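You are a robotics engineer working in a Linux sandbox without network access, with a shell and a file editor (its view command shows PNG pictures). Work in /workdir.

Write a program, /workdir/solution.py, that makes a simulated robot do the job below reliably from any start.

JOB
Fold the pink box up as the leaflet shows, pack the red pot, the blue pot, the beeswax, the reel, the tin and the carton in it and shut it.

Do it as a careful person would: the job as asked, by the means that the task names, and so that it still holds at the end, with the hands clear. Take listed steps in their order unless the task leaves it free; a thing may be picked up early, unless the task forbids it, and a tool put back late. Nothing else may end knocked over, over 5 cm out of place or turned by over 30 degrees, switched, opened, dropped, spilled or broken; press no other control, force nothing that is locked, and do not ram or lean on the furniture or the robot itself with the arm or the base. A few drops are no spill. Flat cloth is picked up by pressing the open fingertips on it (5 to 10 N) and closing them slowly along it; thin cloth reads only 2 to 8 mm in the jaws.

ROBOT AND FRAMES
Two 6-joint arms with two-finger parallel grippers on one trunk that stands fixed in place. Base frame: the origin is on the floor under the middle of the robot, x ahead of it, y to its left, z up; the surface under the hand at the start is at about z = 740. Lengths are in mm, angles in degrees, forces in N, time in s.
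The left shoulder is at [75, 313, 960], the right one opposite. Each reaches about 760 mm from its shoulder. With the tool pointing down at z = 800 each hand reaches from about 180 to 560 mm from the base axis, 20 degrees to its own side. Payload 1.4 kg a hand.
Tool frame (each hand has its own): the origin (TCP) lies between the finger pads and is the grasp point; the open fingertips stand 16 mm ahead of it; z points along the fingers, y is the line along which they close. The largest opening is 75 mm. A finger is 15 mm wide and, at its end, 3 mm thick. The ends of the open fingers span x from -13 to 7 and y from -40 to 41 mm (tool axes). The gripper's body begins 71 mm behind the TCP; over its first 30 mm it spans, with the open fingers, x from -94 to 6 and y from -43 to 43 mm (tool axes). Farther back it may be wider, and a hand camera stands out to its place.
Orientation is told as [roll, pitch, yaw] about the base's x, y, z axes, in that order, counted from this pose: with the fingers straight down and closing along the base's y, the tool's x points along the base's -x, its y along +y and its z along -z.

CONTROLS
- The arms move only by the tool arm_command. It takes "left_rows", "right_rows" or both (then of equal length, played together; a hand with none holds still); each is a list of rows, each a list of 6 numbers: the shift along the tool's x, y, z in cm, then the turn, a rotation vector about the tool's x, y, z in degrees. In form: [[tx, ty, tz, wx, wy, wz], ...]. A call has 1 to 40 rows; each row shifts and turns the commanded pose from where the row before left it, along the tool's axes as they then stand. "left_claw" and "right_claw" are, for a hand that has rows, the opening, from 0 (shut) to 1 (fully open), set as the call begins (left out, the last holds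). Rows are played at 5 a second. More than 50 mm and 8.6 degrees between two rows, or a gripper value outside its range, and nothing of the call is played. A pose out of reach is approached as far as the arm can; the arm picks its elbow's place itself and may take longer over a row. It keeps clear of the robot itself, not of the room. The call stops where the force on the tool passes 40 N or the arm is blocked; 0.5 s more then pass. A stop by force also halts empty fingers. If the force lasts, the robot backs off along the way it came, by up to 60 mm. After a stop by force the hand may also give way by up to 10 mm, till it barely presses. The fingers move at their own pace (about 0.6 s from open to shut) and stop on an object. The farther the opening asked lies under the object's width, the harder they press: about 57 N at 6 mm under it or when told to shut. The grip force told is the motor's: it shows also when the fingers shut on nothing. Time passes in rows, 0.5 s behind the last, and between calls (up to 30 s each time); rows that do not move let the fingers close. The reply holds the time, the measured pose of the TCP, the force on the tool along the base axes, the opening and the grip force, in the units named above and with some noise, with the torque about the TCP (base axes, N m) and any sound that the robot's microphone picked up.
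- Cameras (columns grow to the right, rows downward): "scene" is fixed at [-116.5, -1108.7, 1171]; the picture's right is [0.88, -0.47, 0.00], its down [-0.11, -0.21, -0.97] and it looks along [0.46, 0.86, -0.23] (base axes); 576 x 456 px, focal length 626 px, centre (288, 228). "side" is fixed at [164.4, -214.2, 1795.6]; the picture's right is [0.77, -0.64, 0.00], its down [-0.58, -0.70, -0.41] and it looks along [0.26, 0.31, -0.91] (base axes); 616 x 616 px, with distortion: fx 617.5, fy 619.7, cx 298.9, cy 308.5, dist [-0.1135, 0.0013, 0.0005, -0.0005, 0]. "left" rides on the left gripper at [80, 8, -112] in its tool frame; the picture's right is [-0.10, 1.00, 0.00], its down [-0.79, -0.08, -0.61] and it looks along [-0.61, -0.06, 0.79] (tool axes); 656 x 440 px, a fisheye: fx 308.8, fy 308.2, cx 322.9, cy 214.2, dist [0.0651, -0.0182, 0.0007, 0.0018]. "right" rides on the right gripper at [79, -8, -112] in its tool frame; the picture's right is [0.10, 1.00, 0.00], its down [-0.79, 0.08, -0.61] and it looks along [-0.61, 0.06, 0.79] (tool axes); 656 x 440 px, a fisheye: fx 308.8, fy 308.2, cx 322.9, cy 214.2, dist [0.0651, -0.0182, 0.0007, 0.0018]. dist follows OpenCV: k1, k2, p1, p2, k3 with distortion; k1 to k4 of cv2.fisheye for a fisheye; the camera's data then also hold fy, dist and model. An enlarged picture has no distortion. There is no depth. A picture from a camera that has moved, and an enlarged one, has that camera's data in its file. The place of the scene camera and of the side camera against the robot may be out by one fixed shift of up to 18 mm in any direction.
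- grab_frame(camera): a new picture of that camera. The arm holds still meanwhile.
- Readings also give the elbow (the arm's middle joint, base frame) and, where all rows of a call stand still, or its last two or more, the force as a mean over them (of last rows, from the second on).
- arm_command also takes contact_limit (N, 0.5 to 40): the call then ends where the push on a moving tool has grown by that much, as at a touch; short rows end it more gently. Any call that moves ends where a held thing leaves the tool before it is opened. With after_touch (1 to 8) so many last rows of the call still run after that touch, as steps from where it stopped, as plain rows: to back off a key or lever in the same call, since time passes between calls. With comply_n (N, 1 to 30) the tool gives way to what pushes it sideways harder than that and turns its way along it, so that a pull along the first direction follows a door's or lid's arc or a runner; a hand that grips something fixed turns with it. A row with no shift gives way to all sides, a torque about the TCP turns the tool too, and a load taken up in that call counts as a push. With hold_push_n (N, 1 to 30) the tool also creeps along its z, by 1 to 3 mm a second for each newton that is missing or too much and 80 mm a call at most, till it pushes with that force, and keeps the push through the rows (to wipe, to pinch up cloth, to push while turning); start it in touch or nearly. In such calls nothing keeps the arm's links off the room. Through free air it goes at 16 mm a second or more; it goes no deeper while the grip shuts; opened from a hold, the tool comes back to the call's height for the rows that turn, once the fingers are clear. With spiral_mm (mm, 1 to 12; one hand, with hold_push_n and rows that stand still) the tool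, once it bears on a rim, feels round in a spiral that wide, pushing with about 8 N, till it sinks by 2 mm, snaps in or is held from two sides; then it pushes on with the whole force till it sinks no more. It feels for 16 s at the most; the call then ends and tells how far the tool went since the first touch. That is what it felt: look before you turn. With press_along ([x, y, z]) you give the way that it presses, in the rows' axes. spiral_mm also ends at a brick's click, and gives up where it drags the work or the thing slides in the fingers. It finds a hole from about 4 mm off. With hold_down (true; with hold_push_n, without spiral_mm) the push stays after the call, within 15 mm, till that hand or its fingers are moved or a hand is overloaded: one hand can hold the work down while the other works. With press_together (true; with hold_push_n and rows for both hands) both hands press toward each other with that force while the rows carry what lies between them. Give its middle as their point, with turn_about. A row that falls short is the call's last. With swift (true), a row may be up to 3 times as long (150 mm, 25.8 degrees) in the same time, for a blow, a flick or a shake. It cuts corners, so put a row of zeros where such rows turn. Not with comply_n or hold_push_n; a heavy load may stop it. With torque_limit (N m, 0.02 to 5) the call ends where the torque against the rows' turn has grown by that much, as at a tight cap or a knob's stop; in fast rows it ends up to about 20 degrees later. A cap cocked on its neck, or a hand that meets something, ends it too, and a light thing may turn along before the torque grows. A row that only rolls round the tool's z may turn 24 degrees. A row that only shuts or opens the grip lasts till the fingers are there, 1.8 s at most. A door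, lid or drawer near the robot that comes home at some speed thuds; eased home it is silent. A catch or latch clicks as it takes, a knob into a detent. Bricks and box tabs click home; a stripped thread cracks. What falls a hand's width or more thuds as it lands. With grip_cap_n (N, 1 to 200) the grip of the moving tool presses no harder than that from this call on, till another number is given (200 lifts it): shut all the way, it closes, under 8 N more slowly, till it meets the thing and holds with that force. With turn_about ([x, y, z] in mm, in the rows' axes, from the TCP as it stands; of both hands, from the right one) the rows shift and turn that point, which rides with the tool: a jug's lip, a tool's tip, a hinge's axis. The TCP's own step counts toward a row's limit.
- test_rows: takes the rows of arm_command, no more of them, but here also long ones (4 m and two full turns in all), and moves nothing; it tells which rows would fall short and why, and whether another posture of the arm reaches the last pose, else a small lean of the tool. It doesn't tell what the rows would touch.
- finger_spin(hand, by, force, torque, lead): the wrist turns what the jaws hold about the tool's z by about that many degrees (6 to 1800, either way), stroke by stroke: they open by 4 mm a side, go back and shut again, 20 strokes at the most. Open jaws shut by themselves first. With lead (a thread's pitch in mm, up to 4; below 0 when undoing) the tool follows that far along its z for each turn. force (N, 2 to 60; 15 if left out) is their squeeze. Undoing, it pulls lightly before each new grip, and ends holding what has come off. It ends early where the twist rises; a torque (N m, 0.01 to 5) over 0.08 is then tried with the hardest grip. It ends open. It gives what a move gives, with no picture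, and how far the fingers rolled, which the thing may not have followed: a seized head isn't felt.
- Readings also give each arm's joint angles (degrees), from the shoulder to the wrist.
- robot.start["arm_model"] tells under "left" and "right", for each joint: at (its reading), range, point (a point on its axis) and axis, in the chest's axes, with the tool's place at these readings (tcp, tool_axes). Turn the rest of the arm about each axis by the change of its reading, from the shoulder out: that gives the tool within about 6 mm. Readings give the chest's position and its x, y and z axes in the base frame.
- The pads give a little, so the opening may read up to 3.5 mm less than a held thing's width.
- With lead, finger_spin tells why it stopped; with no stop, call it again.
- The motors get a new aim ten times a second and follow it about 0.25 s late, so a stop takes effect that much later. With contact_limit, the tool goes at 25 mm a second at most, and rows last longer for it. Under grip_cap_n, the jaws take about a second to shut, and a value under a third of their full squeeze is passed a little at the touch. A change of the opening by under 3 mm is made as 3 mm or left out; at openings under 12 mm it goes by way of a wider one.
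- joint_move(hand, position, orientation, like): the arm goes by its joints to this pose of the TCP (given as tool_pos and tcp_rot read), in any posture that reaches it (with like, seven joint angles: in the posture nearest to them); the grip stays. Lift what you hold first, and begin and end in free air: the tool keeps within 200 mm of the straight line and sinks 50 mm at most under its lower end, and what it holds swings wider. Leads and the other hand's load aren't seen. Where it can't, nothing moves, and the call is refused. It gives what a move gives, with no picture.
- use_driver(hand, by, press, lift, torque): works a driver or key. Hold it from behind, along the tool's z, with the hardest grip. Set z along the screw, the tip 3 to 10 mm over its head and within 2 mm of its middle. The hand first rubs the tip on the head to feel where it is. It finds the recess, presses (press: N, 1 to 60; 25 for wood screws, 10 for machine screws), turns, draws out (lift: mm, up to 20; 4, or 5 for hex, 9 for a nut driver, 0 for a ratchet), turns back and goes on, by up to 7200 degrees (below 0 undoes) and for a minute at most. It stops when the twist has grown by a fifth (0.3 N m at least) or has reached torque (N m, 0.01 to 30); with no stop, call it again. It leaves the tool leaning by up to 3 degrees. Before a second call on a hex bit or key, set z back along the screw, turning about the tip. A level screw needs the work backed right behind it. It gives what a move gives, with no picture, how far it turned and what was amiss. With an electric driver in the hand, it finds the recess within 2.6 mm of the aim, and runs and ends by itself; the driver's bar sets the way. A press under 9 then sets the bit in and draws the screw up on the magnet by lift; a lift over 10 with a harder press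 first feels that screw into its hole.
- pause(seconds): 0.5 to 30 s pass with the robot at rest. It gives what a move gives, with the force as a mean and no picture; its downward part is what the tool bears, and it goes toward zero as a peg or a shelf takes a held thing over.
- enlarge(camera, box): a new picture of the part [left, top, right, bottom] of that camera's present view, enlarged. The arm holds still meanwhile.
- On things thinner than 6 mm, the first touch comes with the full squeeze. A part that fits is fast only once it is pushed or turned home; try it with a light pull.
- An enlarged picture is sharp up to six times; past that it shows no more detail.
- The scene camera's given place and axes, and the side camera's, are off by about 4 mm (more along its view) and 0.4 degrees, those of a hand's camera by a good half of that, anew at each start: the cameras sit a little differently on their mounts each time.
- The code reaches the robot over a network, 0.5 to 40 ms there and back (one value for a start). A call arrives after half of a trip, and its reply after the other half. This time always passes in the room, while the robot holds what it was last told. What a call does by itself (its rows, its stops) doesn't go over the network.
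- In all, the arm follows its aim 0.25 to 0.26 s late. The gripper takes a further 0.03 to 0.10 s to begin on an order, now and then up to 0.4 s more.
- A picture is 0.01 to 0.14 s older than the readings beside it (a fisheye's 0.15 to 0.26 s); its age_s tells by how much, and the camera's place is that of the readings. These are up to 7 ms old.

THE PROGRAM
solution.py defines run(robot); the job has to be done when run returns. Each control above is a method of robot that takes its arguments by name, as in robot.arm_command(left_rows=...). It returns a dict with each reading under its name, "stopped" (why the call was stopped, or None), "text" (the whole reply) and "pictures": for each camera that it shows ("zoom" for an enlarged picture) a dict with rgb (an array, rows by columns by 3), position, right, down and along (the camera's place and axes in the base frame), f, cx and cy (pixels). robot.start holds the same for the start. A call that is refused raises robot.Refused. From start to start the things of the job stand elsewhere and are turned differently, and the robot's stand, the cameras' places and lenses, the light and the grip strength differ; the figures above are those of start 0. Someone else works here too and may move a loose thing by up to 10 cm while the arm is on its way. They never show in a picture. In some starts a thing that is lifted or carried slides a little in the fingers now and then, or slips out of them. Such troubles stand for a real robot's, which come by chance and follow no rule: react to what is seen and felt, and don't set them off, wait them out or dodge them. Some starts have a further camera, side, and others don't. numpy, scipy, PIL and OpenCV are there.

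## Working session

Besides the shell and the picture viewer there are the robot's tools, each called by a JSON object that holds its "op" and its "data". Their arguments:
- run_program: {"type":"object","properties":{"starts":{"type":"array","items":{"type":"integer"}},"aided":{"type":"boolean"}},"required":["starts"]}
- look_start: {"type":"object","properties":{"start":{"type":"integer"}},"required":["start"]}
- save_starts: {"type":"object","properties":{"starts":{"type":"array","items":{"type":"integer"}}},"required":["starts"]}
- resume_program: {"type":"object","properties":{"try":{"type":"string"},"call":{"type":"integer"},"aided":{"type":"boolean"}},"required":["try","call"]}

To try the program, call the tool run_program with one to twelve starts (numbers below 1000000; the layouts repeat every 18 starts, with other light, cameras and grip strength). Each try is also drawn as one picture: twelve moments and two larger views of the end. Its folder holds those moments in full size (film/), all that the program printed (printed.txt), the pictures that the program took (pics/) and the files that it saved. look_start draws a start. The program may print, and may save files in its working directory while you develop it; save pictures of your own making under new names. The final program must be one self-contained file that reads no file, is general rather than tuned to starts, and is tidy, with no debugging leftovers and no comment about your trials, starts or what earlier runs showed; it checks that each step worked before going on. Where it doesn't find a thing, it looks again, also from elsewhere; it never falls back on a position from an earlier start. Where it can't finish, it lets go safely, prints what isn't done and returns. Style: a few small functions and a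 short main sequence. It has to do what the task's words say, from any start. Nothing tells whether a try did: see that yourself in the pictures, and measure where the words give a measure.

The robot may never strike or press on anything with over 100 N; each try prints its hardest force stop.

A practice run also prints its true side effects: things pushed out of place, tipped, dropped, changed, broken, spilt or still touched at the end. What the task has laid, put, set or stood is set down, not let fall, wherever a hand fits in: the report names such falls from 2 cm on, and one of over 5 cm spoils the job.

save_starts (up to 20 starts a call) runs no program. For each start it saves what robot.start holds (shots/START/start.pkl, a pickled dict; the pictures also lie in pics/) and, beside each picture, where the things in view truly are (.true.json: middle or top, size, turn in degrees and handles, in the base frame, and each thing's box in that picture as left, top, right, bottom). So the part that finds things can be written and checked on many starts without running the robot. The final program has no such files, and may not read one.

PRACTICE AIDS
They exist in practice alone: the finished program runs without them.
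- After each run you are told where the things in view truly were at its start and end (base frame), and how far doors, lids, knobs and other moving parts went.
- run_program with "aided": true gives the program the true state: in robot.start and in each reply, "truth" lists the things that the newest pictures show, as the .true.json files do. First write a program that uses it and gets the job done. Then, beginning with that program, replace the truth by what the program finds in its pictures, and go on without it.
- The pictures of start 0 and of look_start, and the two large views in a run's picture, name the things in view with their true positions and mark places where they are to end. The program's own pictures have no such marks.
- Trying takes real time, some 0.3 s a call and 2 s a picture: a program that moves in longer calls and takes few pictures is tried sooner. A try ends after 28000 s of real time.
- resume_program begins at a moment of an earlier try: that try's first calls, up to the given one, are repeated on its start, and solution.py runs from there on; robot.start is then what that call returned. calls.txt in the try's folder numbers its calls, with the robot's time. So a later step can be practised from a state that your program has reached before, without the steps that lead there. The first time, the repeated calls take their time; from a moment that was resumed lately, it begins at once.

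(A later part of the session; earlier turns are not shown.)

View /workdir/pics/m1.png

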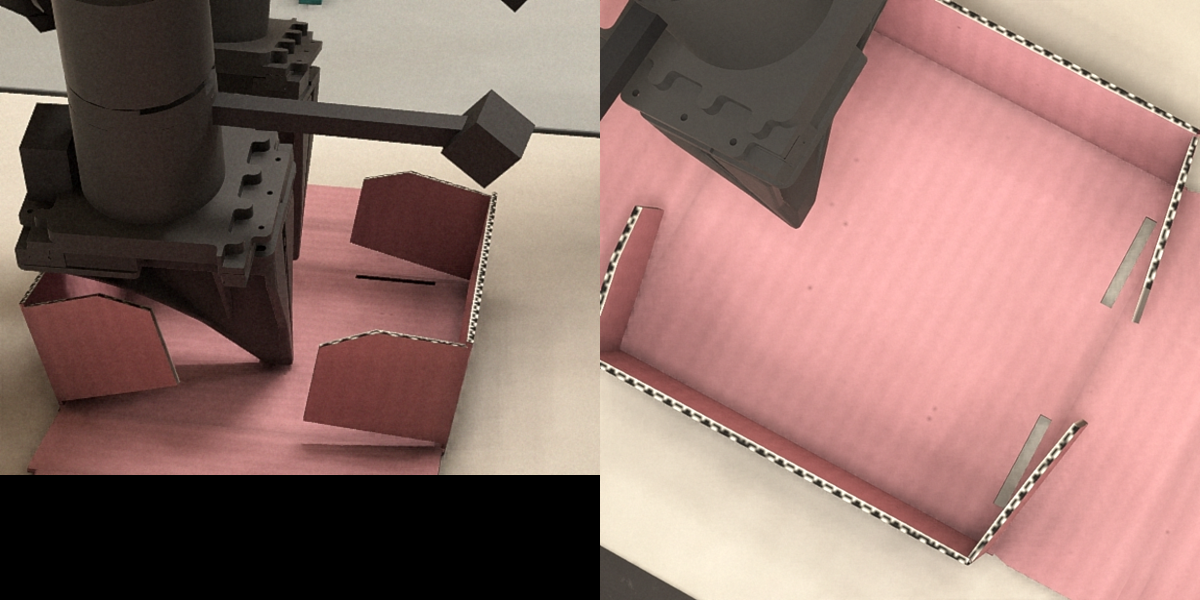

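```bash
cd /workdir; ls; ls dev; wc -l dev/*.py; cat mk.sh; cat dev/a_base.py
```

```text
__pycache__
dev
mk.sh
mont.py
pics
runs
shots
solution.py
start0
summ.py
a_base.py
b_arm.py
base.py
bot0.py
c_box.py
cal1.py
cam.py
d_dev.py
dry.py
e1.py
e2.py
e3.py
e4.py
e5.py
e6.py
e7.py
f_sk.py
fit0.py
off.py
  101 dev/a_base.py
  195 dev/b_arm.py
   79 dev/base.py
   31 dev/bot0.py
  152 dev/c_box.py
   37 dev/cal1.py
   34 dev/cam.py
  105 dev/d_dev.py
   42 dev/dry.py
   23 dev/e1.py
   24 dev/e2.py
   39 dev/e3.py
   60 dev/e4.py
   31 dev/e5.py
   81 dev/e6.py
    4 dev/e7.py
  281 dev/f_sk.py
   70 dev/fit0.py
   43 dev/off.py
 1432 total
#!/bin/bash
cd /workdir/dev; cat a_base.py b_arm.py c_box.py d_dev.py "$@" > ../solution.py; python3 -m py_compile ../solution.py
import numpy as np
import cv2
from scipy.optimize import least_squares
from scipy.spatial.transform import Rotation as Rot

HANDS = ('left', 'right')
DOWN = np.diag([-1.0, 1.0, -1.0])
TABLE = 740.0
TIP = 16.0
U, V, UP = np.eye(3)


class Failed(Exception):
    pass


def rotv(v):
    return cv2.Rodrigues(np.radians(np.asarray(v, float)))[0]


def vec(R):
    return np.degrees(Rot.from_matrix(R).as_rotvec())


def unit(v):
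    return np.asarray(v, float) / np.linalg.norm(v)


def pose(p, R=np.eye(3)):
    T = np.eye(4)
    T[:3, :3], T[:3, 3] = R, p
    return T


def inv(T):
    return pose(-T[:3, :3].T @ T[:3, 3], T[:3, :3].T)


def apply(T, X):
    return np.asarray(X, float) @ T[:3, :3].T + T[:3, 3]


def about(point, v):
    R = rotv(v)
    return pose(point - R @ point, R)


def flat_pose(x, y, yaw):
    return pose([x, y, TABLE], rotv([0, 0, yaw]))


def rpy(r, p, y):
    return Rot.from_euler('xyz', [r, p, y], degrees=True).as_matrix() @ DOWN


def blend(A, B, t):
    return pose(A[:3, 3] + t * (B[:3, 3] - A[:3, 3]), A[:3, :3] @ rotv(t * vec(A[:3, :3].T @ B[:3, :3])))


def gap(A, B):
    return np.linalg.norm(A[:3, 3] - B[:3, 3]), np.linalg.norm(vec(A[:3, :3].T @ B[:3, :3]))


def read_pose(r, h):
    return pose(r[h + '_tool_pos'], rpy(*r[h + '_tcp_rot']))


def cam_pose(pic):
    return pose(pic['position'], Rot.from_matrix(np.array([pic['right'], pic['down'], pic['along']]).T).as_matrix())


def project(pic, c):
    """Pixels of points given in the camera's frame."""
    x, y, z = c[..., 0], c[..., 1], c[..., 2]
    k = pic.get('dist')
    if pic.get('model') == 'fisheye':
        r = np.hypot(x, y) + 1e-9
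        t = np.arctan2(r, z)
        s = t * (1 + t**2 * (k[0] + t**2 * (k[1] + t**2 * (k[2] + t**2 * k[3])))) / r
    else:
        s = 1 / np.maximum(z, 1.0)
        if k is not None:
            r2 = np.minimum((x * x + y * y) * s * s, 1.5)
            s = s * (1 + r2 * (k[0] + r2 * k[1]))
    return np.stack([pic['f'] * x * s + pic['cx'], pic.get('fy', pic['f']) * y * s + pic['cy']], -1)


def tool_at(tip, line, up, camera):
    """The tool's pose from the place between its fingertips, its closing line, the way up its fingers and its camera's side."""
    z = -unit(up)
    y = unit(line - z * np.dot(line, z))
    y = y * np.sign(np.cross(y, z) @ camera)
    return pose(np.asarray(tip) - TIP * z, np.array([np.cross(y, z), y, z]).T)


def sin(a):
    return np.sin(np.radians(a))


def cos(a):
    return np.cos(np.radians(a))
```

```bash
cd /workdir; cat dev/b_arm.py
```

```text
REAL = [0, 1, 3, 4, 5, 6]
LAG = np.array([0.15, 0.85, 0.55, 0.4, 0.42, 0.4])
STIFF = np.array([70, 70, 70, 11, 11, 10.0])
NO_PUSH = np.zeros(6)


class Arm:
    """One arm: its chain of joints, its calibration and the command it follows."""

    def __init__(self, start, name):
        m, chest = start['arm_model'][name], np.array(start['chest position'])
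        self.name = name
        self.q0 = np.array(m['at'])[REAL]
        self.lo, self.hi = np.array(m['range'])[REAL].T
        self.points = np.array(m['point'])[REAL] + chest
        self.axes = np.array([unit(a) for a in np.array(m['axis'])[REAL]])
        self.T0 = pose(np.array(m['tcp']) + chest, Rot.from_matrix(np.array(m['tool_axes']).T).as_matrix())
        self.offset = np.zeros(6)
        self.mount = inv(read_pose(start, name)) @ cam_pose(start['pictures'][name])
        self.read(start)
        self.resync()
        self.adrift = True

    def chain(self, q):
        T, pts, axs = np.eye(4), np.empty((6, 3)), np.empty((6, 3))
        for i, d in enumerate(q - self.q0):
            pts[i], axs[i] = apply(T, self.points[i]), T[:3, :3] @ self.axes[i]
            T = T @ about(self.points[i], self.axes[i] * d)
        return T @ self.T0, pts, axs

    def solve(self, T, q, margin=0.0):
        q = np.array(q, float)
        for _ in range(30):
            F, pts, axs = self.chain(q)
            e = np.r_[T[:3, 3] - F[:3, 3], 200 * cv2.Rodrigues(T[:3, :3] @ F[:3, :3].T)[0].ravel()]
            if np.linalg.norm(e) < 0.05:
                break
            J = np.vstack([np.cross(axs, F[:3, 3] - pts).T, 200 * axs.T])
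            d = np.degrees(J.T @ np.linalg.solve(J @ J.T + 20 * np.eye(6), e))
            q = np.clip(q + d / max(1, np.abs(d).max() / 25), self.lo + margin, self.hi - margin)
        return q, np.linalg.norm(e)

    def sag(self, q):
        T, pts, axs = self.chain(q)
        lever = np.cross(apply(T, [-35, 0, -100]) - pts, [0, 0, -1])
        return (lever * axs).sum(1) * np.array([0, 0, 0, 0.005, 0.004, 0])

    def true(self, q):
        return self.chain(q + self.offset + self.sag(q))[0]

    def joints(self, T, seed, margin=3.0):
        q, err = self.solve(T, seed + self.offset, margin)
        return q - self.offset - self.sag(q), err

    def read(self, r):
        self.q = self.solve(read_pose(r, self.name), np.array(r[self.name + '_joint angles'])[REAL], -5)[0]
        self.force = np.array(r.get(self.name + '_mean force', r[self.name + '_wrist_force']))
        self.opening = r[self.name + '_opening']

    def resync(self):
        self.aim, self.lead, self.push = self.q.copy(), np.zeros(6), NO_PUSH

    def give(self, q):
        """Degrees that the joints give per newton at the fingertips."""
        T, pts, axs = self.chain(q)
        return np.degrees(np.hstack([np.cross(axs, apply(T, [0, 0, TIP]) - pts), axs]) / 1000 / STIFF[:, None])

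    def command(self, aim, lead, push):
        return self.chain(aim + lead + self.give(aim) @ push)[0]

    def bearable(self, q, push):
        """The push, lessened so that the command stays near enough to the tool not to count as blocked."""
        far = gap(self.command(q, 0, push), self.chain(q)[0])[0] if push.any() else 0
        return push * min(1, 86 / (far + 1e-6))

    @property
    def load(self):
        """The force that the fingertips exert, from how far the joints are held back."""
        G, w = self.give(self.q), 1 / (LAG + 0.2)
        return np.linalg.lstsq(G[:, :3] * w[:, None], (self.aim + G @ self.push - self.q) * w, rcond=None)[0]

    @property
    def now(self):
        return self.true(self.q)

    @property
    def goal(self):
        return self.true(self.aim)

    def rows(self, path):
        """Rows that lead through the joint path, ahead of it by the joints' friction."""
        rows, states, aim, lead = [], [], self.aim, self.lead
        last = self.command(aim, lead, self.push)
        for q, push in path:
            lead = np.clip(lead + 3 * (q - aim), -LAG, LAG)
            aim, T = q, self.command(q, lead, push)
            D, last = inv(last) @ T, T
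            rows.append([float(x) for x in np.r_[D[:3, 3] / 10, vec(D[:3, :3])]])
            states.append((aim, lead, push))
        return rows, states


class Bot:
    def __init__(self, robot):
        self.robot, self.reply = robot, robot.start
        self.arms = {h: Arm(robot.start, h) for h in HANDS}

    def take(self, reply):
        self.reply = reply
        for a in self.arms.values():
            a.read(reply)

    def plan(self, ways, step, turn):
        paths = {h: [(self.arms[h].aim, self.arms[h].push)] for h in ways}
        for i in range(max(map(len, ways.values()))):
            legs, n = {}, 1
            for h, way in ways.items():
                w, (q, push) = way[min(i, len(way) - 1)], paths[h][-1]
                B, end = w if isinstance(w, tuple) else (w, NO_PUSH)
                legs[h] = self.arms[h].true(q), B, push, np.r_[end, NO_PUSH][:6]
                d, a = gap(*legs[h][:2])
                n = max(n, int(np.ceil(max(d / step, a / turn, np.linalg.norm(end[:3] - push[:3]) / 1.5) - 0.05)))
            for h, (A, B, push, end) in legs.items():
                for t in np.arange(1, n + 1) / n:
                    q, err = self.arms[h].joints(blend(A, B, t), paths[h][-1][0])
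                    paths[h].append((q, self.arms[h].bearable(q, push + t * (end - push))))
                if err > 3:
                    raise Failed(f'the {h} hand does not reach {B[:3, 3].round()} ({err:.0f}, {q.round()})')
        return {h: p[1:] for h, p in paths.items()}

    def split(self, paths):
        """The joint paths, with more steps where one would be too long for a row."""
        starts = {h: [(self.arms[h].aim, self.arms[h].push)] + p for h, p in paths.items()}
        poses = [[self.arms[h].command(q, 0, push) for q, push in p] for h, p in starts.items()]
        parts = np.ceil(np.max([[max(d / 36, a / 6.2, 0.1) for d, a in map(gap, p, p[1:])] for p in poses], 0)).astype(int)
        return {h: [(a[0] + (b[0] - a[0]) * t, a[1] + (b[1] - a[1]) * t) for a, b, n in zip(p, p[1:], parts) for t in np.arange(1, n + 1) / n]
                for h, p in starts.items()}

    def play(self, paths, hold=0, **options):
        paths = self.split(paths)
        made = {h: self.arms[h].rows(p + p[-1:] * hold) for h, p in paths.items()}
        total = len(next(iter(made.values()))[0])
        for i in range(0, total, 40):
            r = self.robot.arm_command(**{h + '_rows': m[0][i:i + 40] for h, m in made.items()}, **options)
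            self.take(r)
            short = [k for k in r if 'out of reach' in k]
            for h, m in made.items():
                arm = self.arms[h]
                arm.aim, arm.lead, arm.push = m[1][min(i + 40, total) - 1]
            for h, arm in self.arms.items():
                if r['stopped'] or any(k.startswith(h) for k in short):
                    arm.resync()
                    arm.adrift = True
            if r['stopped'] or short:
                print('   stop:', r['stopped'], [(k, r[k]) for k in short])
                return False
        return True

    def go(self, step=36, turn=6, **kw):
        ways = {h: kw.pop(h) for h in HANDS if h in kw}
        ways = {h: w if isinstance(w, list) else [w] for h, w in ways.items()}
        return self.play(self.plan(ways, step, turn), **kw)

    def swing(self, **kw):
        """Through free air, by the joints."""
        ends = {}
        for h in HANDS:
            if h in kw:
                arm, T = self.arms[h], kw.pop(h)
                q, err = arm.joints(T, arm.aim)
                if err > 3:
                    raise Failed(f'the {h} hand does not reach {T[:3, 3].round()} ({err:.0f}, {q.round()})')
                ends[h] = q
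        n = 1
        while True:
            paths = {h: list(np.linspace(self.arms[h].aim, q, n + 1)) for h, q in ends.items()}
            poses = [[self.arms[h].chain(q)[0] for q in p] for h, p in paths.items()]
            worst = max(max(d / 36, a / 6) for p in poses for d, a in map(gap, p, p[1:]))
            if worst <= 1:
                return self.play({h: [(q, NO_PUSH) for q in p[1:]] for h, p in paths.items()}, **kw)
            n = max(n + 1, int(n * worst))

    def anchor(self, h):
        """In free air, make the robot's own command the one that is known here."""
        arm = self.arms[h]
        if arm.adrift:
            T = arm.chain(arm.aim)[0]
            turn = Rot.from_matrix(T[:3, :3] @ DOWN).as_euler('xyz', degrees=True)
            self.take(self.robot.joint_move(hand=h, position=T[:3, 3].tolist(), orientation=turn.tolist()))
            arm.lead, arm.push, arm.adrift = np.zeros(6), NO_PUSH, False

    def picture(self, h):
        return self.robot.grab_frame(camera=h)['pictures'][h]
```

```bash
cd /workdir; cat dev/c_box.py; cat dev/d_dev.py
```

```text
CARD = 3.0


def mirrored(half):
    return half + [(-u, v) for u, v in half[::-1]]


def blank():
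    """The blank's panels: parent, a point on the crease, its axis, the outline and the outline's creased sides."""
    panels = {
        'base': (None, (0, 0), (1, 0), mirrored([(76.5, 81.5), (76.5, -81.5)]), {0, 1, 2, 3}),
        'front': ('base', (0, -81.5), (-1, 0), mirrored([(78, -81.5), (78, -129.5)]), {1, 3}),
        'top': ('front', (0, -129.5), (-1, 0), mirrored([(73.4, -129.5), (73.4, -135.5)]), {1, 3}),
        'inner': ('top', (0, -135.5), (-1, 0), mirrored([(73.2, -135.5), (71, -182.7), (57.5, -182.7), (57.5, -185.7), (26, -185.7), (26, -182.7)]), {11}),
        'back': ('base', (0, 81.5), (1, 0), mirrored([(76.5, 129.5), (76.5, 81.5)]), {1, 3}),
        'lid': ('back', (0, 129.5), (1, 0), mirrored([(72.2, 283), (72.2, 129.5)]), {0, 1, 2, 3}),
        'flap': ('lid', (0, 283), (1, 0), mirrored([(55.7, 322.6), (67.5, 283)]), {1}),
    }
    for s, n in ((1, '+'), (-1, '-')):
        for name, parent, point, axis, outline, creased in (
                ('side', 'base', (76.5, 0), (0, -s), [(76.5, 78.7), (124.3, 78.7), (124.3, -78.5), (76.5, -78.5)], {0, 2, 3}),
                ('fear', 'side' + n, (0, -78.5), (-1, 0), [(79.7, -78.5), (122.7, -78.5), (122.7, -118.7), (112.8, -138), (79.7, -138)], {0}),
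                ('bear', 'side' + n, (0, 78.7), (1, 0), [(79.7, 78.7), (122.7, 78.7), (122.7, 113.6), (112.6, 134), (79.7, 134)], {0}),
                ('wing', 'lid', (72.2, 0), (0, -s), [(72.2, 276), (112.2, 261), (112.2, 180.4), (106.4, 168), (98, 155), (89.6, 144), (83, 139), (72.2, 136.7)], {7})):
            panels[name + n] = (parent, (s * point[0], point[1]), axis, [(s * u, v) for u, v in outline], creased)
    return panels


PANELS = blank()
NAMES = list(PANELS)
SLOTS = [[(s * 23.8, -72.9), (s * 60.3, -72.9), (s * 60.3, -77.5), (s * 23.8, -77.5)] for s in (1, -1)]


def panel_poses(angles):
    out = {'base': np.eye(4)}
    for n, (parent, point, axis, _, _) in PANELS.items():
        if parent:
            out[n] = out[parent] @ about(np.array([*point, CARD / 2]), np.array([*axis, 0]) * angles.get(n, 0.0))
    return out


def cut_edges(spacing=4.0):
    """Points on the cut edges of the flat blank, with outward normals and their panel's number."""
    out = []
    shapes = [(i, p[3], p[4], 1) for i, p in enumerate(PANELS.values())] + [(0, s, (), -1) for s in SLOTS]
    for i, outline, creased, sign in shapes:
        P = np.array(outline, float)
        sign *= np.sign(cv2.contourArea(P.astype(np.float32), True))
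        for j, (a, b) in enumerate(zip(P, np.roll(P, -1, 0))):
            length = np.linalg.norm(b - a)
            if j not in creased and length > 4:
                t, k = (b - a) / length, max(1, int((length - 2) / spacing))
                out += [[*(a + t * (1 + (m + 0.5) / k * (length - 2))), sign * t[1], -sign * t[0], i] for m in range(k)]
    out = np.array(out)
    zero = np.zeros((len(out), 1))
    return np.hstack([out[:, :2], zero]), np.hstack([out[:, 2:4], zero]), out[:, 4].astype(int)


EDGE_P, EDGE_N, EDGE_PANEL = cut_edges()


def inside(outline, P):
    A = np.array(outline, float)
    B = np.roll(A, -1, 0)
    x, y = P[:, :1], P[:, 1:2]
    cross = ((A[:, 1] > y) != (B[:, 1] > y)) & (x < A[:, 0] + (y - A[:, 1]) * (B[:, 0] - A[:, 0]) / (B[:, 1] - A[:, 1] + 1e-9))
    return cross.sum(1) % 2 == 1


class View:
    """A picture made ready for finding the border of pink card."""

    def __init__(self, pic):
        self.pic = pic
        f = pic['rgb'].astype(np.float32)
        self.pink = np.dstack([f[..., 0] + f[..., 2] - 2 * f[..., 1], f.mean(2)])
        dark = (cv2.GaussianBlur(f, (0, 0), 1.5).max(2) < 75).astype(np.uint8)
        self.dark = cv2.dilate(cv2.morphologyEx(dark, cv2.MORPH_OPEN, np.ones((9, 9), np.uint8)), np.ones((9, 9), np.uint8))

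    def border(self, q, n, reach):
        s = np.arange(-reach - 3, reach + 3.01, 0.5)
        g = (q[:, None] + n[:, None] * s[None, :, None] - 0.5).astype(np.float32)
        m, light = cv2.remap(self.pink, g[..., 0], g[..., 1], cv2.INTER_LINEAR).transpose(2, 0, 1)
        d = np.zeros_like(m)
        d[:, 2:-2] = m[:, :-4] + m[:, 1:-3] - m[:, 3:-1] - m[:, 4:]
        score = d * (np.roll(m / (light + 8), 5, 1) > 0.2) * np.exp(-0.5 * (s / reach) ** 2)
        i, k = np.arange(len(q)), score[:, 6:-6].argmax(1) + 6
        w = np.maximum(np.stack([d[i, k + j] for j in range(-3, 4)], 1) - 0.3 * d[i, k][:, None], 0)
        found = q + n * (s[k] + 0.5 * (w @ np.arange(-3, 4)) / (w.sum(1) + 1e-6))[:, None]
        ok = (score[i, k] > 0.45 * np.maximum(m[i, k - 5], 15)) & self.free(found)
        return found, ok

    def free(self, q):
        H, W = self.dark.shape
        ok = (q[:, 0] > 4) & (q[:, 0] < W - 4) & (q[:, 1] > 4) & (q[:, 1] < H - 4)
        ok[ok] = self.dark[q[ok, 1].astype(int), q[ok, 0].astype(int)] == 0
        return ok

    def match(self, C, angles, reach):
        """Edge points of the model (C: the camera in the box's frame) paired with pixels."""
        poses = panel_poses(angles)
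        T = np.array([poses[n] for n in NAMES])
        eye = np.array([apply(inv(t), C[:3, 3]) for t in T])
        P = EDGE_P + np.outer(eye[EDGE_PANEL, 2] > CARD / 2, [0, 0, CARD])
        X, N = place(T, P, EDGE_PANEL), np.einsum('nij,nj->ni', T[EDGE_PANEL, :3, :3], EDGE_N)
        sight = eye[EDGE_PANEL] - P
        seen = np.abs(sight[:, 2]) > 0.1 * np.linalg.norm(sight, axis=1)
        for i, n in enumerate(NAMES):
            L = apply(inv(T[i]), X)
            t = (CARD / 2 - L[:, 2]) / (eye[i, 2] - L[:, 2])
            seen &= ~((t > 0) & (t < 1) & (EDGE_PANEL != i) & inside(PANELS[n][3], L + t[:, None] * (eye[i] - L)))
        K = inv(C)
        q = project(self.pic, apply(K, X))
        seen &= self.free(q) & (apply(K, X)[:, 2] > 10)
        k = np.flatnonzero(seen)
        if not len(k):
            return P[k], k, q[k], q[k], k
        t = project(self.pic, apply(K, X[k] + np.cross(N[k], T[EDGE_PANEL[k], :3, 2]))) - q[k]
        n = t[:, ::-1] * [-1, 1] / np.linalg.norm(t, axis=1)[:, None]
        n *= np.sign(((project(self.pic, apply(K, X[k] + N[k])) - q[k]) * n).sum(1))[:, None]
        found, ok = self.border(q[k], n, reach)
        return P[k][ok], EDGE_PANEL[k][ok], found[ok], n[ok], EDGE_PANEL[k]

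    def misfit(self, C, T, matched):
        P, panel, found, n, _ = matched
        return ((project(self.pic, apply(inv(C), place(T, P, panel))) - found) * n).sum(1)


def place(T, P, panel):
    return np.einsum('nij,nj->ni', T[panel, :3, :3], P) + T[panel, :3, 3]


def stack(angles):
    poses = panel_poses(angles)
    return np.array([poses[n] for n in NAMES])


def nudge(x):
    return pose(x[:3], rotv(x[3:6]))


def fit_flat(view, C):
    """The camera's pose against the flat blank, from a rough one."""
    T = stack({})
    for reach in (40, 30, 20, 12, 8, 5, 3, 3):
        m = view.match(C, {}, reach)
        s = least_squares(lambda x: np.r_[view.misfit(C @ nudge(x), T, m), x / [6, 6, 6, 4, 4, 4] * reach / 8],
                          np.zeros(6), loss='cauchy', f_scale=max(0.5, reach / 6), max_nfev=12)
        C = C @ nudge(s.x)
    return C, m, s.fun[:-6]


import pickle, sys
np.set_printoptions(suppress=True, precision=1, linewidth=170)
LOG = open('log.txt', 'w', buffering=1)
SHORT = {'left side': 'side-', 'right side': 'side+', 'left front ear': 'fear-', 'right front ear': 'fear+', 'left back ear': 'bear-', 'right back ear': 'bear+',
         'left lid wing': 'wing-', 'right lid wing': 'wing+', 'front wall': 'front', 'wall top': 'top', 'inner wall': 'inner', 'back wall': 'back', 'lid': 'lid', 'lid flap': 'flap'}


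def print(*a):
    LOG.write(' '.join(str(x) for x in a) + '\n')


def truth(r):
    t = {x['name']: x for x in r.get('truth', [])}
    b = t.get('pink box')
    return (b and (*b['centre'], b['yaw'], b['tilt'])), {SHORT[k[9:]]: v['now'] for k, v in t.items() if k[9:] in SHORT}


def true_box(r):
    b = truth(r)[0]
    return flat_pose(b[0], b[1], b[3])


def tip_pose(p, yaw, lean=(0, 0), at=(0, 0, TIP)):
    """lean: where the fingers point, as degrees toward +x and +y."""
    R = rotv([lean[1], -lean[0], 0]) @ rpy(0, 0, yaw)
    return pose(np.asarray(p, float) - R @ at, R)


def rnd(x):
    return '(' + ','.join(f'{v:.0f}' for v in x) + ')'


def report(bot, tag, B, hands=HANDS):
    s = f'{tag}'
    for h in hands:
        a = bot.arms[h]
        n, g = apply(inv(B) @ a.now, [0, 0, TIP]), apply(inv(B) @ a.goal, [0, 0, TIP])
        s += f' {h[0]} {rnd(n)} d{rnd(n - g)} F{rnd(-B[:3, :3].T @ a.force)} o{a.opening:.0f}'
    b, ang = truth(bot.reply)
    old = getattr(bot, 'angles', {})
    print(s, '|', b and [round(b[i]) for i in (0, 1, 2, 3)], {k: round(v) for k, v in ang.items() if abs(v - old.get(k, 0)) > 1.5})


def snap(bot, B, cam='side', w=170, at=(0, 0, 20)):
    p = bot.robot.start['pictures'].get(cam) or bot.cams[cam]
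    c = apply(inv(cam_pose(p)) @ B, at)
    q, r = project(p, c), w / c[2] * p['f']
    H, W = p['rgb'].shape[:2]
    return bot.robot.enlarge(camera=cam, box=[int(max(0, q[0] - r)), int(max(0, q[1] - r)), int(min(W, q[0] + r)), int(min(H, q[1] + r))])


def quick_cal(bot):
    B = true_box(bot.robot.start)
    c = B[:2, 3]
    bot.swing(left=pose([260, 400, 960], DOWN), right=pose([260, -400, 960], DOWN), left_claw=0, right_claw=0)
    shots = {h: [] for h in HANDS}
    bot.anchor('left'); bot.anchor('right')
    for yaw, lean, p in ((30, (0, 0), (300, 130, 880)), (100, (0, -20), (290, 110, 810)), (0, (20, 0), (420, 130, 800)), (70, (15, -15), (430, 110, 860)), (50, (25, 15), (350, 170, 810))):
        bot.swing(**{h: tip_pose([p[0], s * p[1] + c[1] * .5, p[2]], -s * yaw, (lean[0], s * lean[1])) for h, s in zip(HANDS, (1, -1))}, hold=1)
        for h in HANDS:
            arm = bot.arms[h]
            v = View(bot.picture(h))
            C, m, r = fit_flat(v, inv(B) @ arm.now @ arm.mount)
            shots[h].append((arm.q, C))
    for h in HANDS:
        arm, mount = bot.arms[h], bot.arms[h].mount

        def f(x):
            arm.offset, arm.mount = x[:6], mount @ nudge(x[6:])
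            D = [inv(arm.true(q) @ arm.mount) @ B @ C for q, C in shots[h]]
            return np.r_[np.ravel([np.r_[d[:3, 3], 4 * vec(d[:3, :3])] for d in D]), x[:6] / 2, x[6:9] / 2, x[9:] / .25]
        s = least_squares(f, np.zeros(12))
        print(h, s.x, np.sqrt((f(s.x)[:-12] ** 2).mean()).round(2))
    return B


class Counted:
    def __init__(self, robot, n=0, start=None):
        self.r, self.n, self.start = robot, n, start or robot.start

    def __getattr__(self, k):
        def call(**kw):
            self.n += 1
            return getattr(self.r, k)(**kw)
        return call


def checkpoint(bot, name):
    bot.take(bot.robot.pause(seconds=0.5))
    keep = {k: v for k, v in bot.__dict__.items() if k not in ('robot', 'arms') and not hasattr(v, '__dict__')}
    pickle.dump((bot.robot.n, bot.robot.start, {h: a.__dict__ for h, a in bot.arms.items()}, keep), open(f'ck_{name}.pkl', 'wb'))
    print('CHECKPOINT', name, bot.robot.n)


def resume(robot, run, name):
    import glob
    n, start, arms, keep = pickle.load(open(glob.glob(f'/workdir/runs/{run}*/ck_{name}.pkl')[0], 'rb'))
    bot = Bot(Counted(robot, n, start))
    bot.__dict__.update(keep)
    for h in HANDS:
        bot.arms[h].__dict__.update(arms[h])
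    bot.take(robot.start)
    return bot
```

```bash
cd /workdir; cat dev/f_sk.py; cat dev/e7.py; cat dev/dry.py; cat /tmp/t2.py
```

```text
HOME = (380.0, -40.0)


def turned(a, b, angle):
    return a * cos(angle) + b * sin(angle)


def named(kind, s):
    return kind + '+-'[s < 0]


def look(bot):
    if not hasattr(bot, 'angles'):
        bot.angles = dict.fromkeys(NAMES, 0.0)
    for cam in ('left', 'right', 'scene', 'side'):
        r = bot.robot.grab_frame(camera=cam)
        b, a = truth(r)
        bot.angles.update(a)
        if b:
            bot.box = true_box(r)
    print('   look', f"t={bot.reply['time_s']:.0f}", b, ' '.join(f'{k}={v:.0f}' for k, v in bot.angles.items() if abs(v) > .5))


def finger(bot, tip, line, up, camera, half=0.0, force=(0, 0, 0)):
    """A waypoint in the box's frame: the fingertip `half` along the closing line lies at tip and exerts force."""
    R = bot.box[:3, :3]
    F = R @ np.asarray(force, float)
    return bot.box @ tool_at(tip - line * half, line, up, camera), np.r_[F, np.cross(R @ line * half, F)]


def move(bot, h, way, opening=None, **options):
    if opening is not None:
        options[h + '_claw'] = float(np.clip(opening / 75, 0, 1))
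    return bot.go(**{h: way}, **options)


def reach(bot, h, way, opening=None, **options):
    if opening is not None:
        options[h + '_claw'] = float(np.clip(opening / 75, 0, 1))
    ok = bot.swing(**{h: way[0]}, **options)
    bot.anchor(h)
    return ok


def own(bot, h):
    """The box's axis that points to this hand's side."""
    return V if h == bot.back else -V


def near(bot):
    return -U * np.sign(bot.box[0, 0])


def hold(bot, h, v, lean=30, press=20):
    up = turned(UP, own(bot, h), lean)
    at = lambda z, f=0: finger(bot, np.array([0, v, z]), V, up, near(bot), 0, -f * UP)
    reach(bot, h, at(100), 0)
    move(bot, h, [at(15), at(3), at(3, press)], step=20, hold=1)
    report(bot, 'hold', bot.box, [h])


def let_go(bot, h, height=100):
    arm = bot.arms[h]
    T = pose([0, 0, 3]) @ arm.now
    move(bot, h, [T, pose([0, 0, height]) @ T], step=25)


def park(bot, h):
    s = 1 if h == 'left' else -1
    reach(bot, h, (pose([300, 340 * s, 900], DOWN),))


def drag(bot, press=9):
    look(bot)
    goal = flat_pose(HOME[0], HOME[1] * (1 if bot.back == 'left' else -1), 0 if bot.back == 'left' else 180)
    start = bot.box
    spots = {bot.front: -40 * near(bot) + [0, -108, 3], bot.back: -40 * near(bot) + [0, 240, 3]}
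    ups = {h: unit(np.r_[-0.25 * unit((apply(start, p) - bot.arms[h].points[0])[:2]), 1]) for h, p in spots.items()}
    def at(h, B, z=0, f=0, pull=np.zeros(3)):
        return tool_at(apply(B, spots[h] + z * UP), V, ups[h], -U), -f * UP + pull
    bot.swing(**{h: at(h, start, 60)[0] for h in HANDS}, left_claw=0, right_claw=0)
    ways = {}
    for h in HANDS:
        pull = 0.37 * press * unit(apply(goal, spots[h]) - apply(start, spots[h]))
        ways[h] = [at(h, start, 10), at(h, start), at(h, start, 0, press), at(h, start, 0, press, pull)]
        ways[h] += [at(h, blend(start, goal, t), 0, press, pull) for t in (0.25, 0.5, 0.75, 1)] + [at(h, goal, 0, press)]
    bot.go(**ways, step=12)
    report(bot, 'dragged', goal)
    bot.go(**{h: [pose([0, 0, 3]) @ bot.arms[h].now, pose([0, 0, 80]) @ bot.arms[h].now] for h in HANDS})
    report(bot, 'off', goal)


class Crease:
    """A crease of a panel that lies on the table, in the box's frame."""

    def __init__(self, names, h, point, out, width, camera, lean, tilt=0):
        self.tilt = tilt
        self.names, self.h, self.point, self.out, self.width, self.camera, self.lean = names, h, np.array([*point, CARD]), out, width, camera, lean

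    def angle(self, bot):
        return sum(bot.angles[n] for n in self.names)


def curl(bot, c, peak, press=22):
    """One stroke: one finger stands inside the crease, the other brings the panel up and over."""
    arm, angle, W = bot.arms[c.h], c.angle(bot), c.width
    kind = 'pry' if angle < 34 else 'pinch' if angle < 58 else 'over'
    a = {'pry': 7 + angle / 4, 'pinch': 5, 'over': min(65 - W * cos(angle), W - 2)}[kind]
    span = a + W * cos(angle) + 1.5 * sin(angle)

    def at(w, roll, f=press, lift=0, share=0):
        line = turned(c.out, UP, roll)
        tilt = c.tilt * max(0, roll - 20) / 28
        foot = c.point - a * c.out + (lift + 4 * sin(tilt)) * UP
        return finger(bot, foot + share * w * line, line, turned(turned(UP, -c.out, roll), c.camera, tilt), c.camera, (share - 0.5) * w, -f * UP)

    roll, wide = -3 if angle < 8 else -1, min(75, span + 10)
    reach(bot, c.h, at(wide, 8, 0, 70), wide, grip_cap_n=200)
    move(bot, c.h, [at(wide, 0, 0, 45), at(wide, roll, 0, 8), at(wide, roll, 4), at(wide, roll)], step=20)
    if kind == 'pry':
        move(bot, c.h, at(span - 2, roll), 0, hold=4, grip_cap_n=10 if angle < 15 else 8)
        report(bot, f'a={a:.0f}', bot.box, [c.h])
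        for roll in (15, 30, c.lean):
            move(bot, c.h, at(arm.opening - 1, roll), turn=2.5)
            report(bot, f'rolled {roll}', bot.box, [c.h])
            if arm.opening < W / 2:
                break
    elif kind == 'pinch':
        move(bot, c.h, [at(span - 2, roll), at(span - 4, roll), at(span - 6, roll), at(10, roll)], 0, step=5, hold=3, grip_cap_n=18)
        report(bot, f'pinch', bot.box, [c.h])
        roll = 35
        move(bot, c.h, at(arm.opening + 1, roll, 10), turn=4)
        report(bot, f'rolled {roll}', bot.box, [c.h])
    else:
        lean = min(42, peak - 95)
        r = a * sin(lean)
        for t in (90, 45 + 0.5 * (90 + lean), 90 + lean, 0.5 * (90 + lean + peak), peak):
            if t <= 90 + lean:
                roll, share = lean * (t - 75) / (15 + lean), 0
                w = a * cos(roll) + W * cos(t - roll) + 1.5
            else:
                x, z = a + r * cos(t) + 1.5 * sin(t), r * sin(t) - 1.5 * cos(t) - 1.5
                w, roll, share = np.hypot(x, z), np.degrees(np.arctan2(z, x)), 0.5
            move(bot, c.h, at(w, roll, share=share), w - 1, turn=3, hold=1, grip_cap_n=25)
            report(bot, f'a={a:.0f} t={t:.0f} w={w:.0f} r={roll:.0f}', bot.box, [c.h])
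    w = arm.opening
    if kind != 'over':
        move(bot, c.h, at(w, roll / 3, 10), turn=5)
        roll /= 3
    move(bot, c.h, at(0.5 * (w + wide), roll, 8), wide, grip_cap_n=200)
    move(bot, c.h, [at(wide, 0.5 * roll, 3), at(wide, 0, 0, 10), at(wide, 2, 0, 45), at(wide, 8, 0, 70)])


def crease(bot, c, goal):
    peak = goal / 0.6 + 10
    for _ in range(7):
        look(bot)
        if np.hypot(*(bot.box[:2, 3] - HOME)) > 45:
            raise Failed('drift')
        angle = c.angle(bot)
        if angle > goal - 4:
            return
        curl(bot, c, peak)
        if angle > 58:
            peak += 5


def creases(bot):
    f, b = bot.front, bot.back
    sides = [Crease([named('side', s)], f, (76.5 * s, -45), s * U, 48, -V, 47, 22 * (s < 0)) for s in (1, -1)]
    wings = [Crease([named('wing', s)], b, (72.2 * s, 222), s * U, 40, V, 47, 12 * (s < 0)) for s in (1, -1)]
    flap = Crease(['flap'], b, (0, 283), V, 39.6, near(bot), 48)
    inner = Crease(['top', 'inner'], f, (0, -129.5), -V, 53.2, near(bot), 48)
    return sides, wings, flap, inner


def on_panel(bot, name, spot, up, camera, lift=0, **angles):
    """The tool's pose with the fingers on both faces of a panel, given on the flat blank."""
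    T = panel_poses({**bot.angles, **angles})[name]
    R = T[:3, :3]
    return bot.box @ tool_at(apply(T, [*spot, CARD / 2]) + lift * R @ up, R[:, 2], R @ up, R @ camera)


def reaches(bot, h, T, margin=6):
    arm = bot.arms[h]
    out = T[:2, 3] - arm.points[0][:2]
    seed = np.array([np.degrees(np.arctan2(out[1], out[0])), 45, 85, 50, 90, 0])
    return arm.joints(T, seed, margin)[1] < 1


def turn_in(bot, h, name, spot, up, camera, peak):
    """Take a panel by its faces and turn it about its crease, which lies along the fingers."""
    at = lambda angle, lift=0: on_panel(bot, name, spot, up, camera, lift, **{name: angle})
    angle, rest = bot.angles[name], 0.6 * (peak - 10)
    first = next((t for t in angle + np.arange(0, 45, 5) if reaches(bot, h, at(t)) and reaches(bot, h, at(t, 45))), angle)
    askew = lambda lift: pose(at(angle, lift)[:3, 3], at(first)[:3, :3])
    reach(bot, h, (askew(45),), 30, grip_cap_n=200)
    move(bot, h, [askew(0), at(first)], step=15)
    move(bot, h, at(first), 0, hold=3)
    report(bot, f'pinched {first:.0f}', bot.box, [h])
    for a, b in ((first, 90), (90, peak), (peak, rest)):
        move(bot, h, [at(t) for t in np.linspace(a, b, int(abs(b - a) / 6) + 2)[1:]], hold=1)
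        report(bot, f'turned {b:.0f}', bot.box, [h])
    move(bot, h, at(rest), 24, hold=1)
    move(bot, h, at(rest, 45), step=15)


def fold_ears(bot):
    for kind, h, other, d in (('fear', bot.front, bot.back, -1), ('bear', bot.back, bot.front, 1)):
        park(bot, h)
        hold(bot, other, -d * 112)
        for s in (1, -1):
            look(bot)
            far = s * U @ near(bot) < 0
            turn_in(bot, h, named(kind, s), (s * 107, d * 120), s * U, d * V * (1 if far else -1), 155)
        park(bot, h)
        let_go(bot, other)
    look(bot)


def raise_front(bot, h, camera):
    """Lift the front by its edge with the lower finger and stand the front wall up."""
    def at(x, z, f=(0, 0), lean=42):
        return finger(bot, np.array([0, -81.5 - x, z]), turned(V, UP, lean), turned(UP, -V, lean), camera, -37.5, [0, f[0], f[1]])
    reach(bot, h, at(113, 60, lean=25), 75, grip_cap_n=200)
    move(bot, h, [at(112, 6, lean=25), at(111, 1, (0, -8), 25), at(101, 1, (8, -8), 25), at(101, 1, (6, 0), 25)], step=10, hold=1)
    report(bot, 'edge', bot.box, [h])
    for w in (at(100, 12, (6, 1.5), 30), at(92, 30, (4, 1)), at(55, 38, (2, 2)), at(20, 39, (4, 2)), at(1.5, 40, (7, 0))):
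        move(bot, h, w, step=6)
        report(bot, 'front', bot.box, [h])
    move(bot, h, [at(35, 45), at(125, 60)], step=12)
    report(bot, 'front rest', bot.box, [h])


def roll_front(bot, h, camera):
    """With one finger behind the front wall, press the inner wall down and squeeze its tabs into the slots."""
    def at(a, b, f=(0, 0)):
        A, B = (np.array([0, -81.5 + p[0], p[1]]) for p in (a, b))
        line = unit(A - B)
        return finger(bot, (A + B) / 2, line, np.cross(U, line), camera, 0, [0, *f]), np.linalg.norm(A - B)
    def on(front, total, r=38):
        T = panel_poses({'front': front, 'top': total / 2, 'inner': total / 2})['inner']
        return apply(T, [0, -135.5 - r, 0])[1:] + [81.5, 0]
    front, total = bot.angles['front'], bot.angles['top'] + bot.angles['inner']
    pair = lambda a, f=(0, 0): at(a, a - [39, 39], f)
    first = on(front, total)
    reach(bot, h, pair(first + [-45, 20])[0], 55, grip_cap_n=200)
    move(bot, h, [pair(first - [30, 0])[0], pair(first, (2, 0))[0]], step=15)
    report(bot, 'touch', bot.box, [h])
    for a, f in ((on(70, total + 5), (2, 1)), (on(90, total + 15), (3, 0)), (on(90, 40), (4, -1)), (on(90, 65), (4, -3))):
        move(bot, h, pair(a, f)[0], step=8)
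        report(bot, 'up', bot.box, [h])
    for t in (80, 100, 120, 140):
        way, w = at(on(90, t, 38 if t < 130 else 36), (-1.5, 20), (6, -3))
        move(bot, h, way, w, turn=4, hold=1)
        report(bot, f'roll {t} w={w:.0f}', bot.box, [h])
    for w in (20, 9):
        move(bot, h, at((w - 1.5, 17), (-1.5, 17), (5, 0))[0], w if w > 10 else 0, hold=4)
        report(bot, f'squeeze {w}', bot.box, [h])
        print([v for k, v in bot.reply.items() if 'sound' in k])
    snap(bot, bot.box, 'scene', 110, (0, -60, 30))
    move(bot, h, at((7.5, 17), (-1.5, 17))[0], 30, hold=2)
    move(bot, h, at((7.5, 90), (-1.5, 90))[0], step=15)
    report(bot, 'open', bot.box, [h])


def fold_front(bot):
    park(bot, bot.front)
    hold(bot, bot.back, 20, 20)
    raise_front(bot, bot.front, near(bot))
    look(bot)
    checkpoint(bot, 'raised')
    if bot.angles['front'] < 35:
        return
    roll_front(bot, bot.front, near(bot))
    park(bot, bot.front)
    let_go(bot, bot.back)
    look(bot)
    snap(bot, bot.box, 'side', 110)
def run(robot):
    bot = resume(robot, '026', 'ears')
    fold_front(bot)
    checkpoint(bot, 'front')
"""Dry run helpers: exec after solution.py's source; kinematics only."""
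import pickle, builtins, os, re
os.chdir('/tmp')
exec(open('/workdir/solution.py').read())
_o=open('/workdir/dev/off.py').read(); exec(_o[_o.index('def start'):])
print=builtins.print
def report(*a): pass
def look(bot): pass
class Dry(Bot):
    def __init__(s,n=7,box=(380,-40,0),**angles):
        class R: start=globals()['start'](n)
        Bot.__init__(s,R)
        s.box,s.angles=flat_pose(*box),dict(dict.fromkeys(NAMES,0.0),**angles)
        s.front,s.back='right','left'
        s.reset()
    def reset(s): s.worst=dict(margin=99,plate=999,hands=999,off=0,rows=0)
    def play(s,paths,hold=0,**o):
        paths=s.split(paths)
        for h,p in paths.items():
            a=s.arms[h]
            if h+'_claw' in o: a.opening=max(o[h+'_claw']*75, 45 if o.get('grip_cap_n',200)<15 else 0)
            rows=a.rows(p)[0]
            big=max(max(np.linalg.norm(r[:3])/5,np.linalg.norm(r[3:])/8.6) for r in rows)
            if big>1: print('ROW TOO LONG',big)
        for i in range(len(p)):
            for h,p in paths.items():
                a=s.arms[h]; a.aim,a.push=p[i]; a.q=a.aim.copy()
                q=a.q+a.offset; qc=q+a.give(q)@a.push
                w=s.worst
                w['margin']=min(w['margin'],np.minimum(qc-a.lo,a.hi-qc).min())
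                w['plate']=min(w['plate'],plate_gap(body(a,q,a.opening)),plate_gap(body(a,qc,a.opening)))
                w['off']=max(w['off'],gap(a.chain(qc)[0],a.chain(q)[0])[0])
            L,R=[body(a,a.q,a.opening) for a in s.arms.values()]
            w['hands']=min(w['hands'],(np.linalg.norm(L[:,None,:3]-R[None,:,:3],axis=2)-L[:,None,3]-R[None,:,3]).min())
            w['rows']+=1
        return True
    def anchor(s,h): pass
    def test(s,tag,f,*a,**k):
        s.reset()
        try: f(s,*a,**k)
        except Failed as e: print('  FAILED',e)
        print(tag,{k:round(v) for k,v in s.worst.items()})
exec(open('/workdir/dev/dry.py').read())
def snap(*a): pass
for box in ((368,-54,0),(390,-30,8),(380,-10,-8)):
  b=Dry(7,box,**{'side+':82,'side-':82})
  hold(b,'left',20,20)
  b.test(f'{box}',raise_front,'right',near(b))
  b.angles.update(front=50)
  b.test(f'{box}',roll_front,'right',near(b))
```

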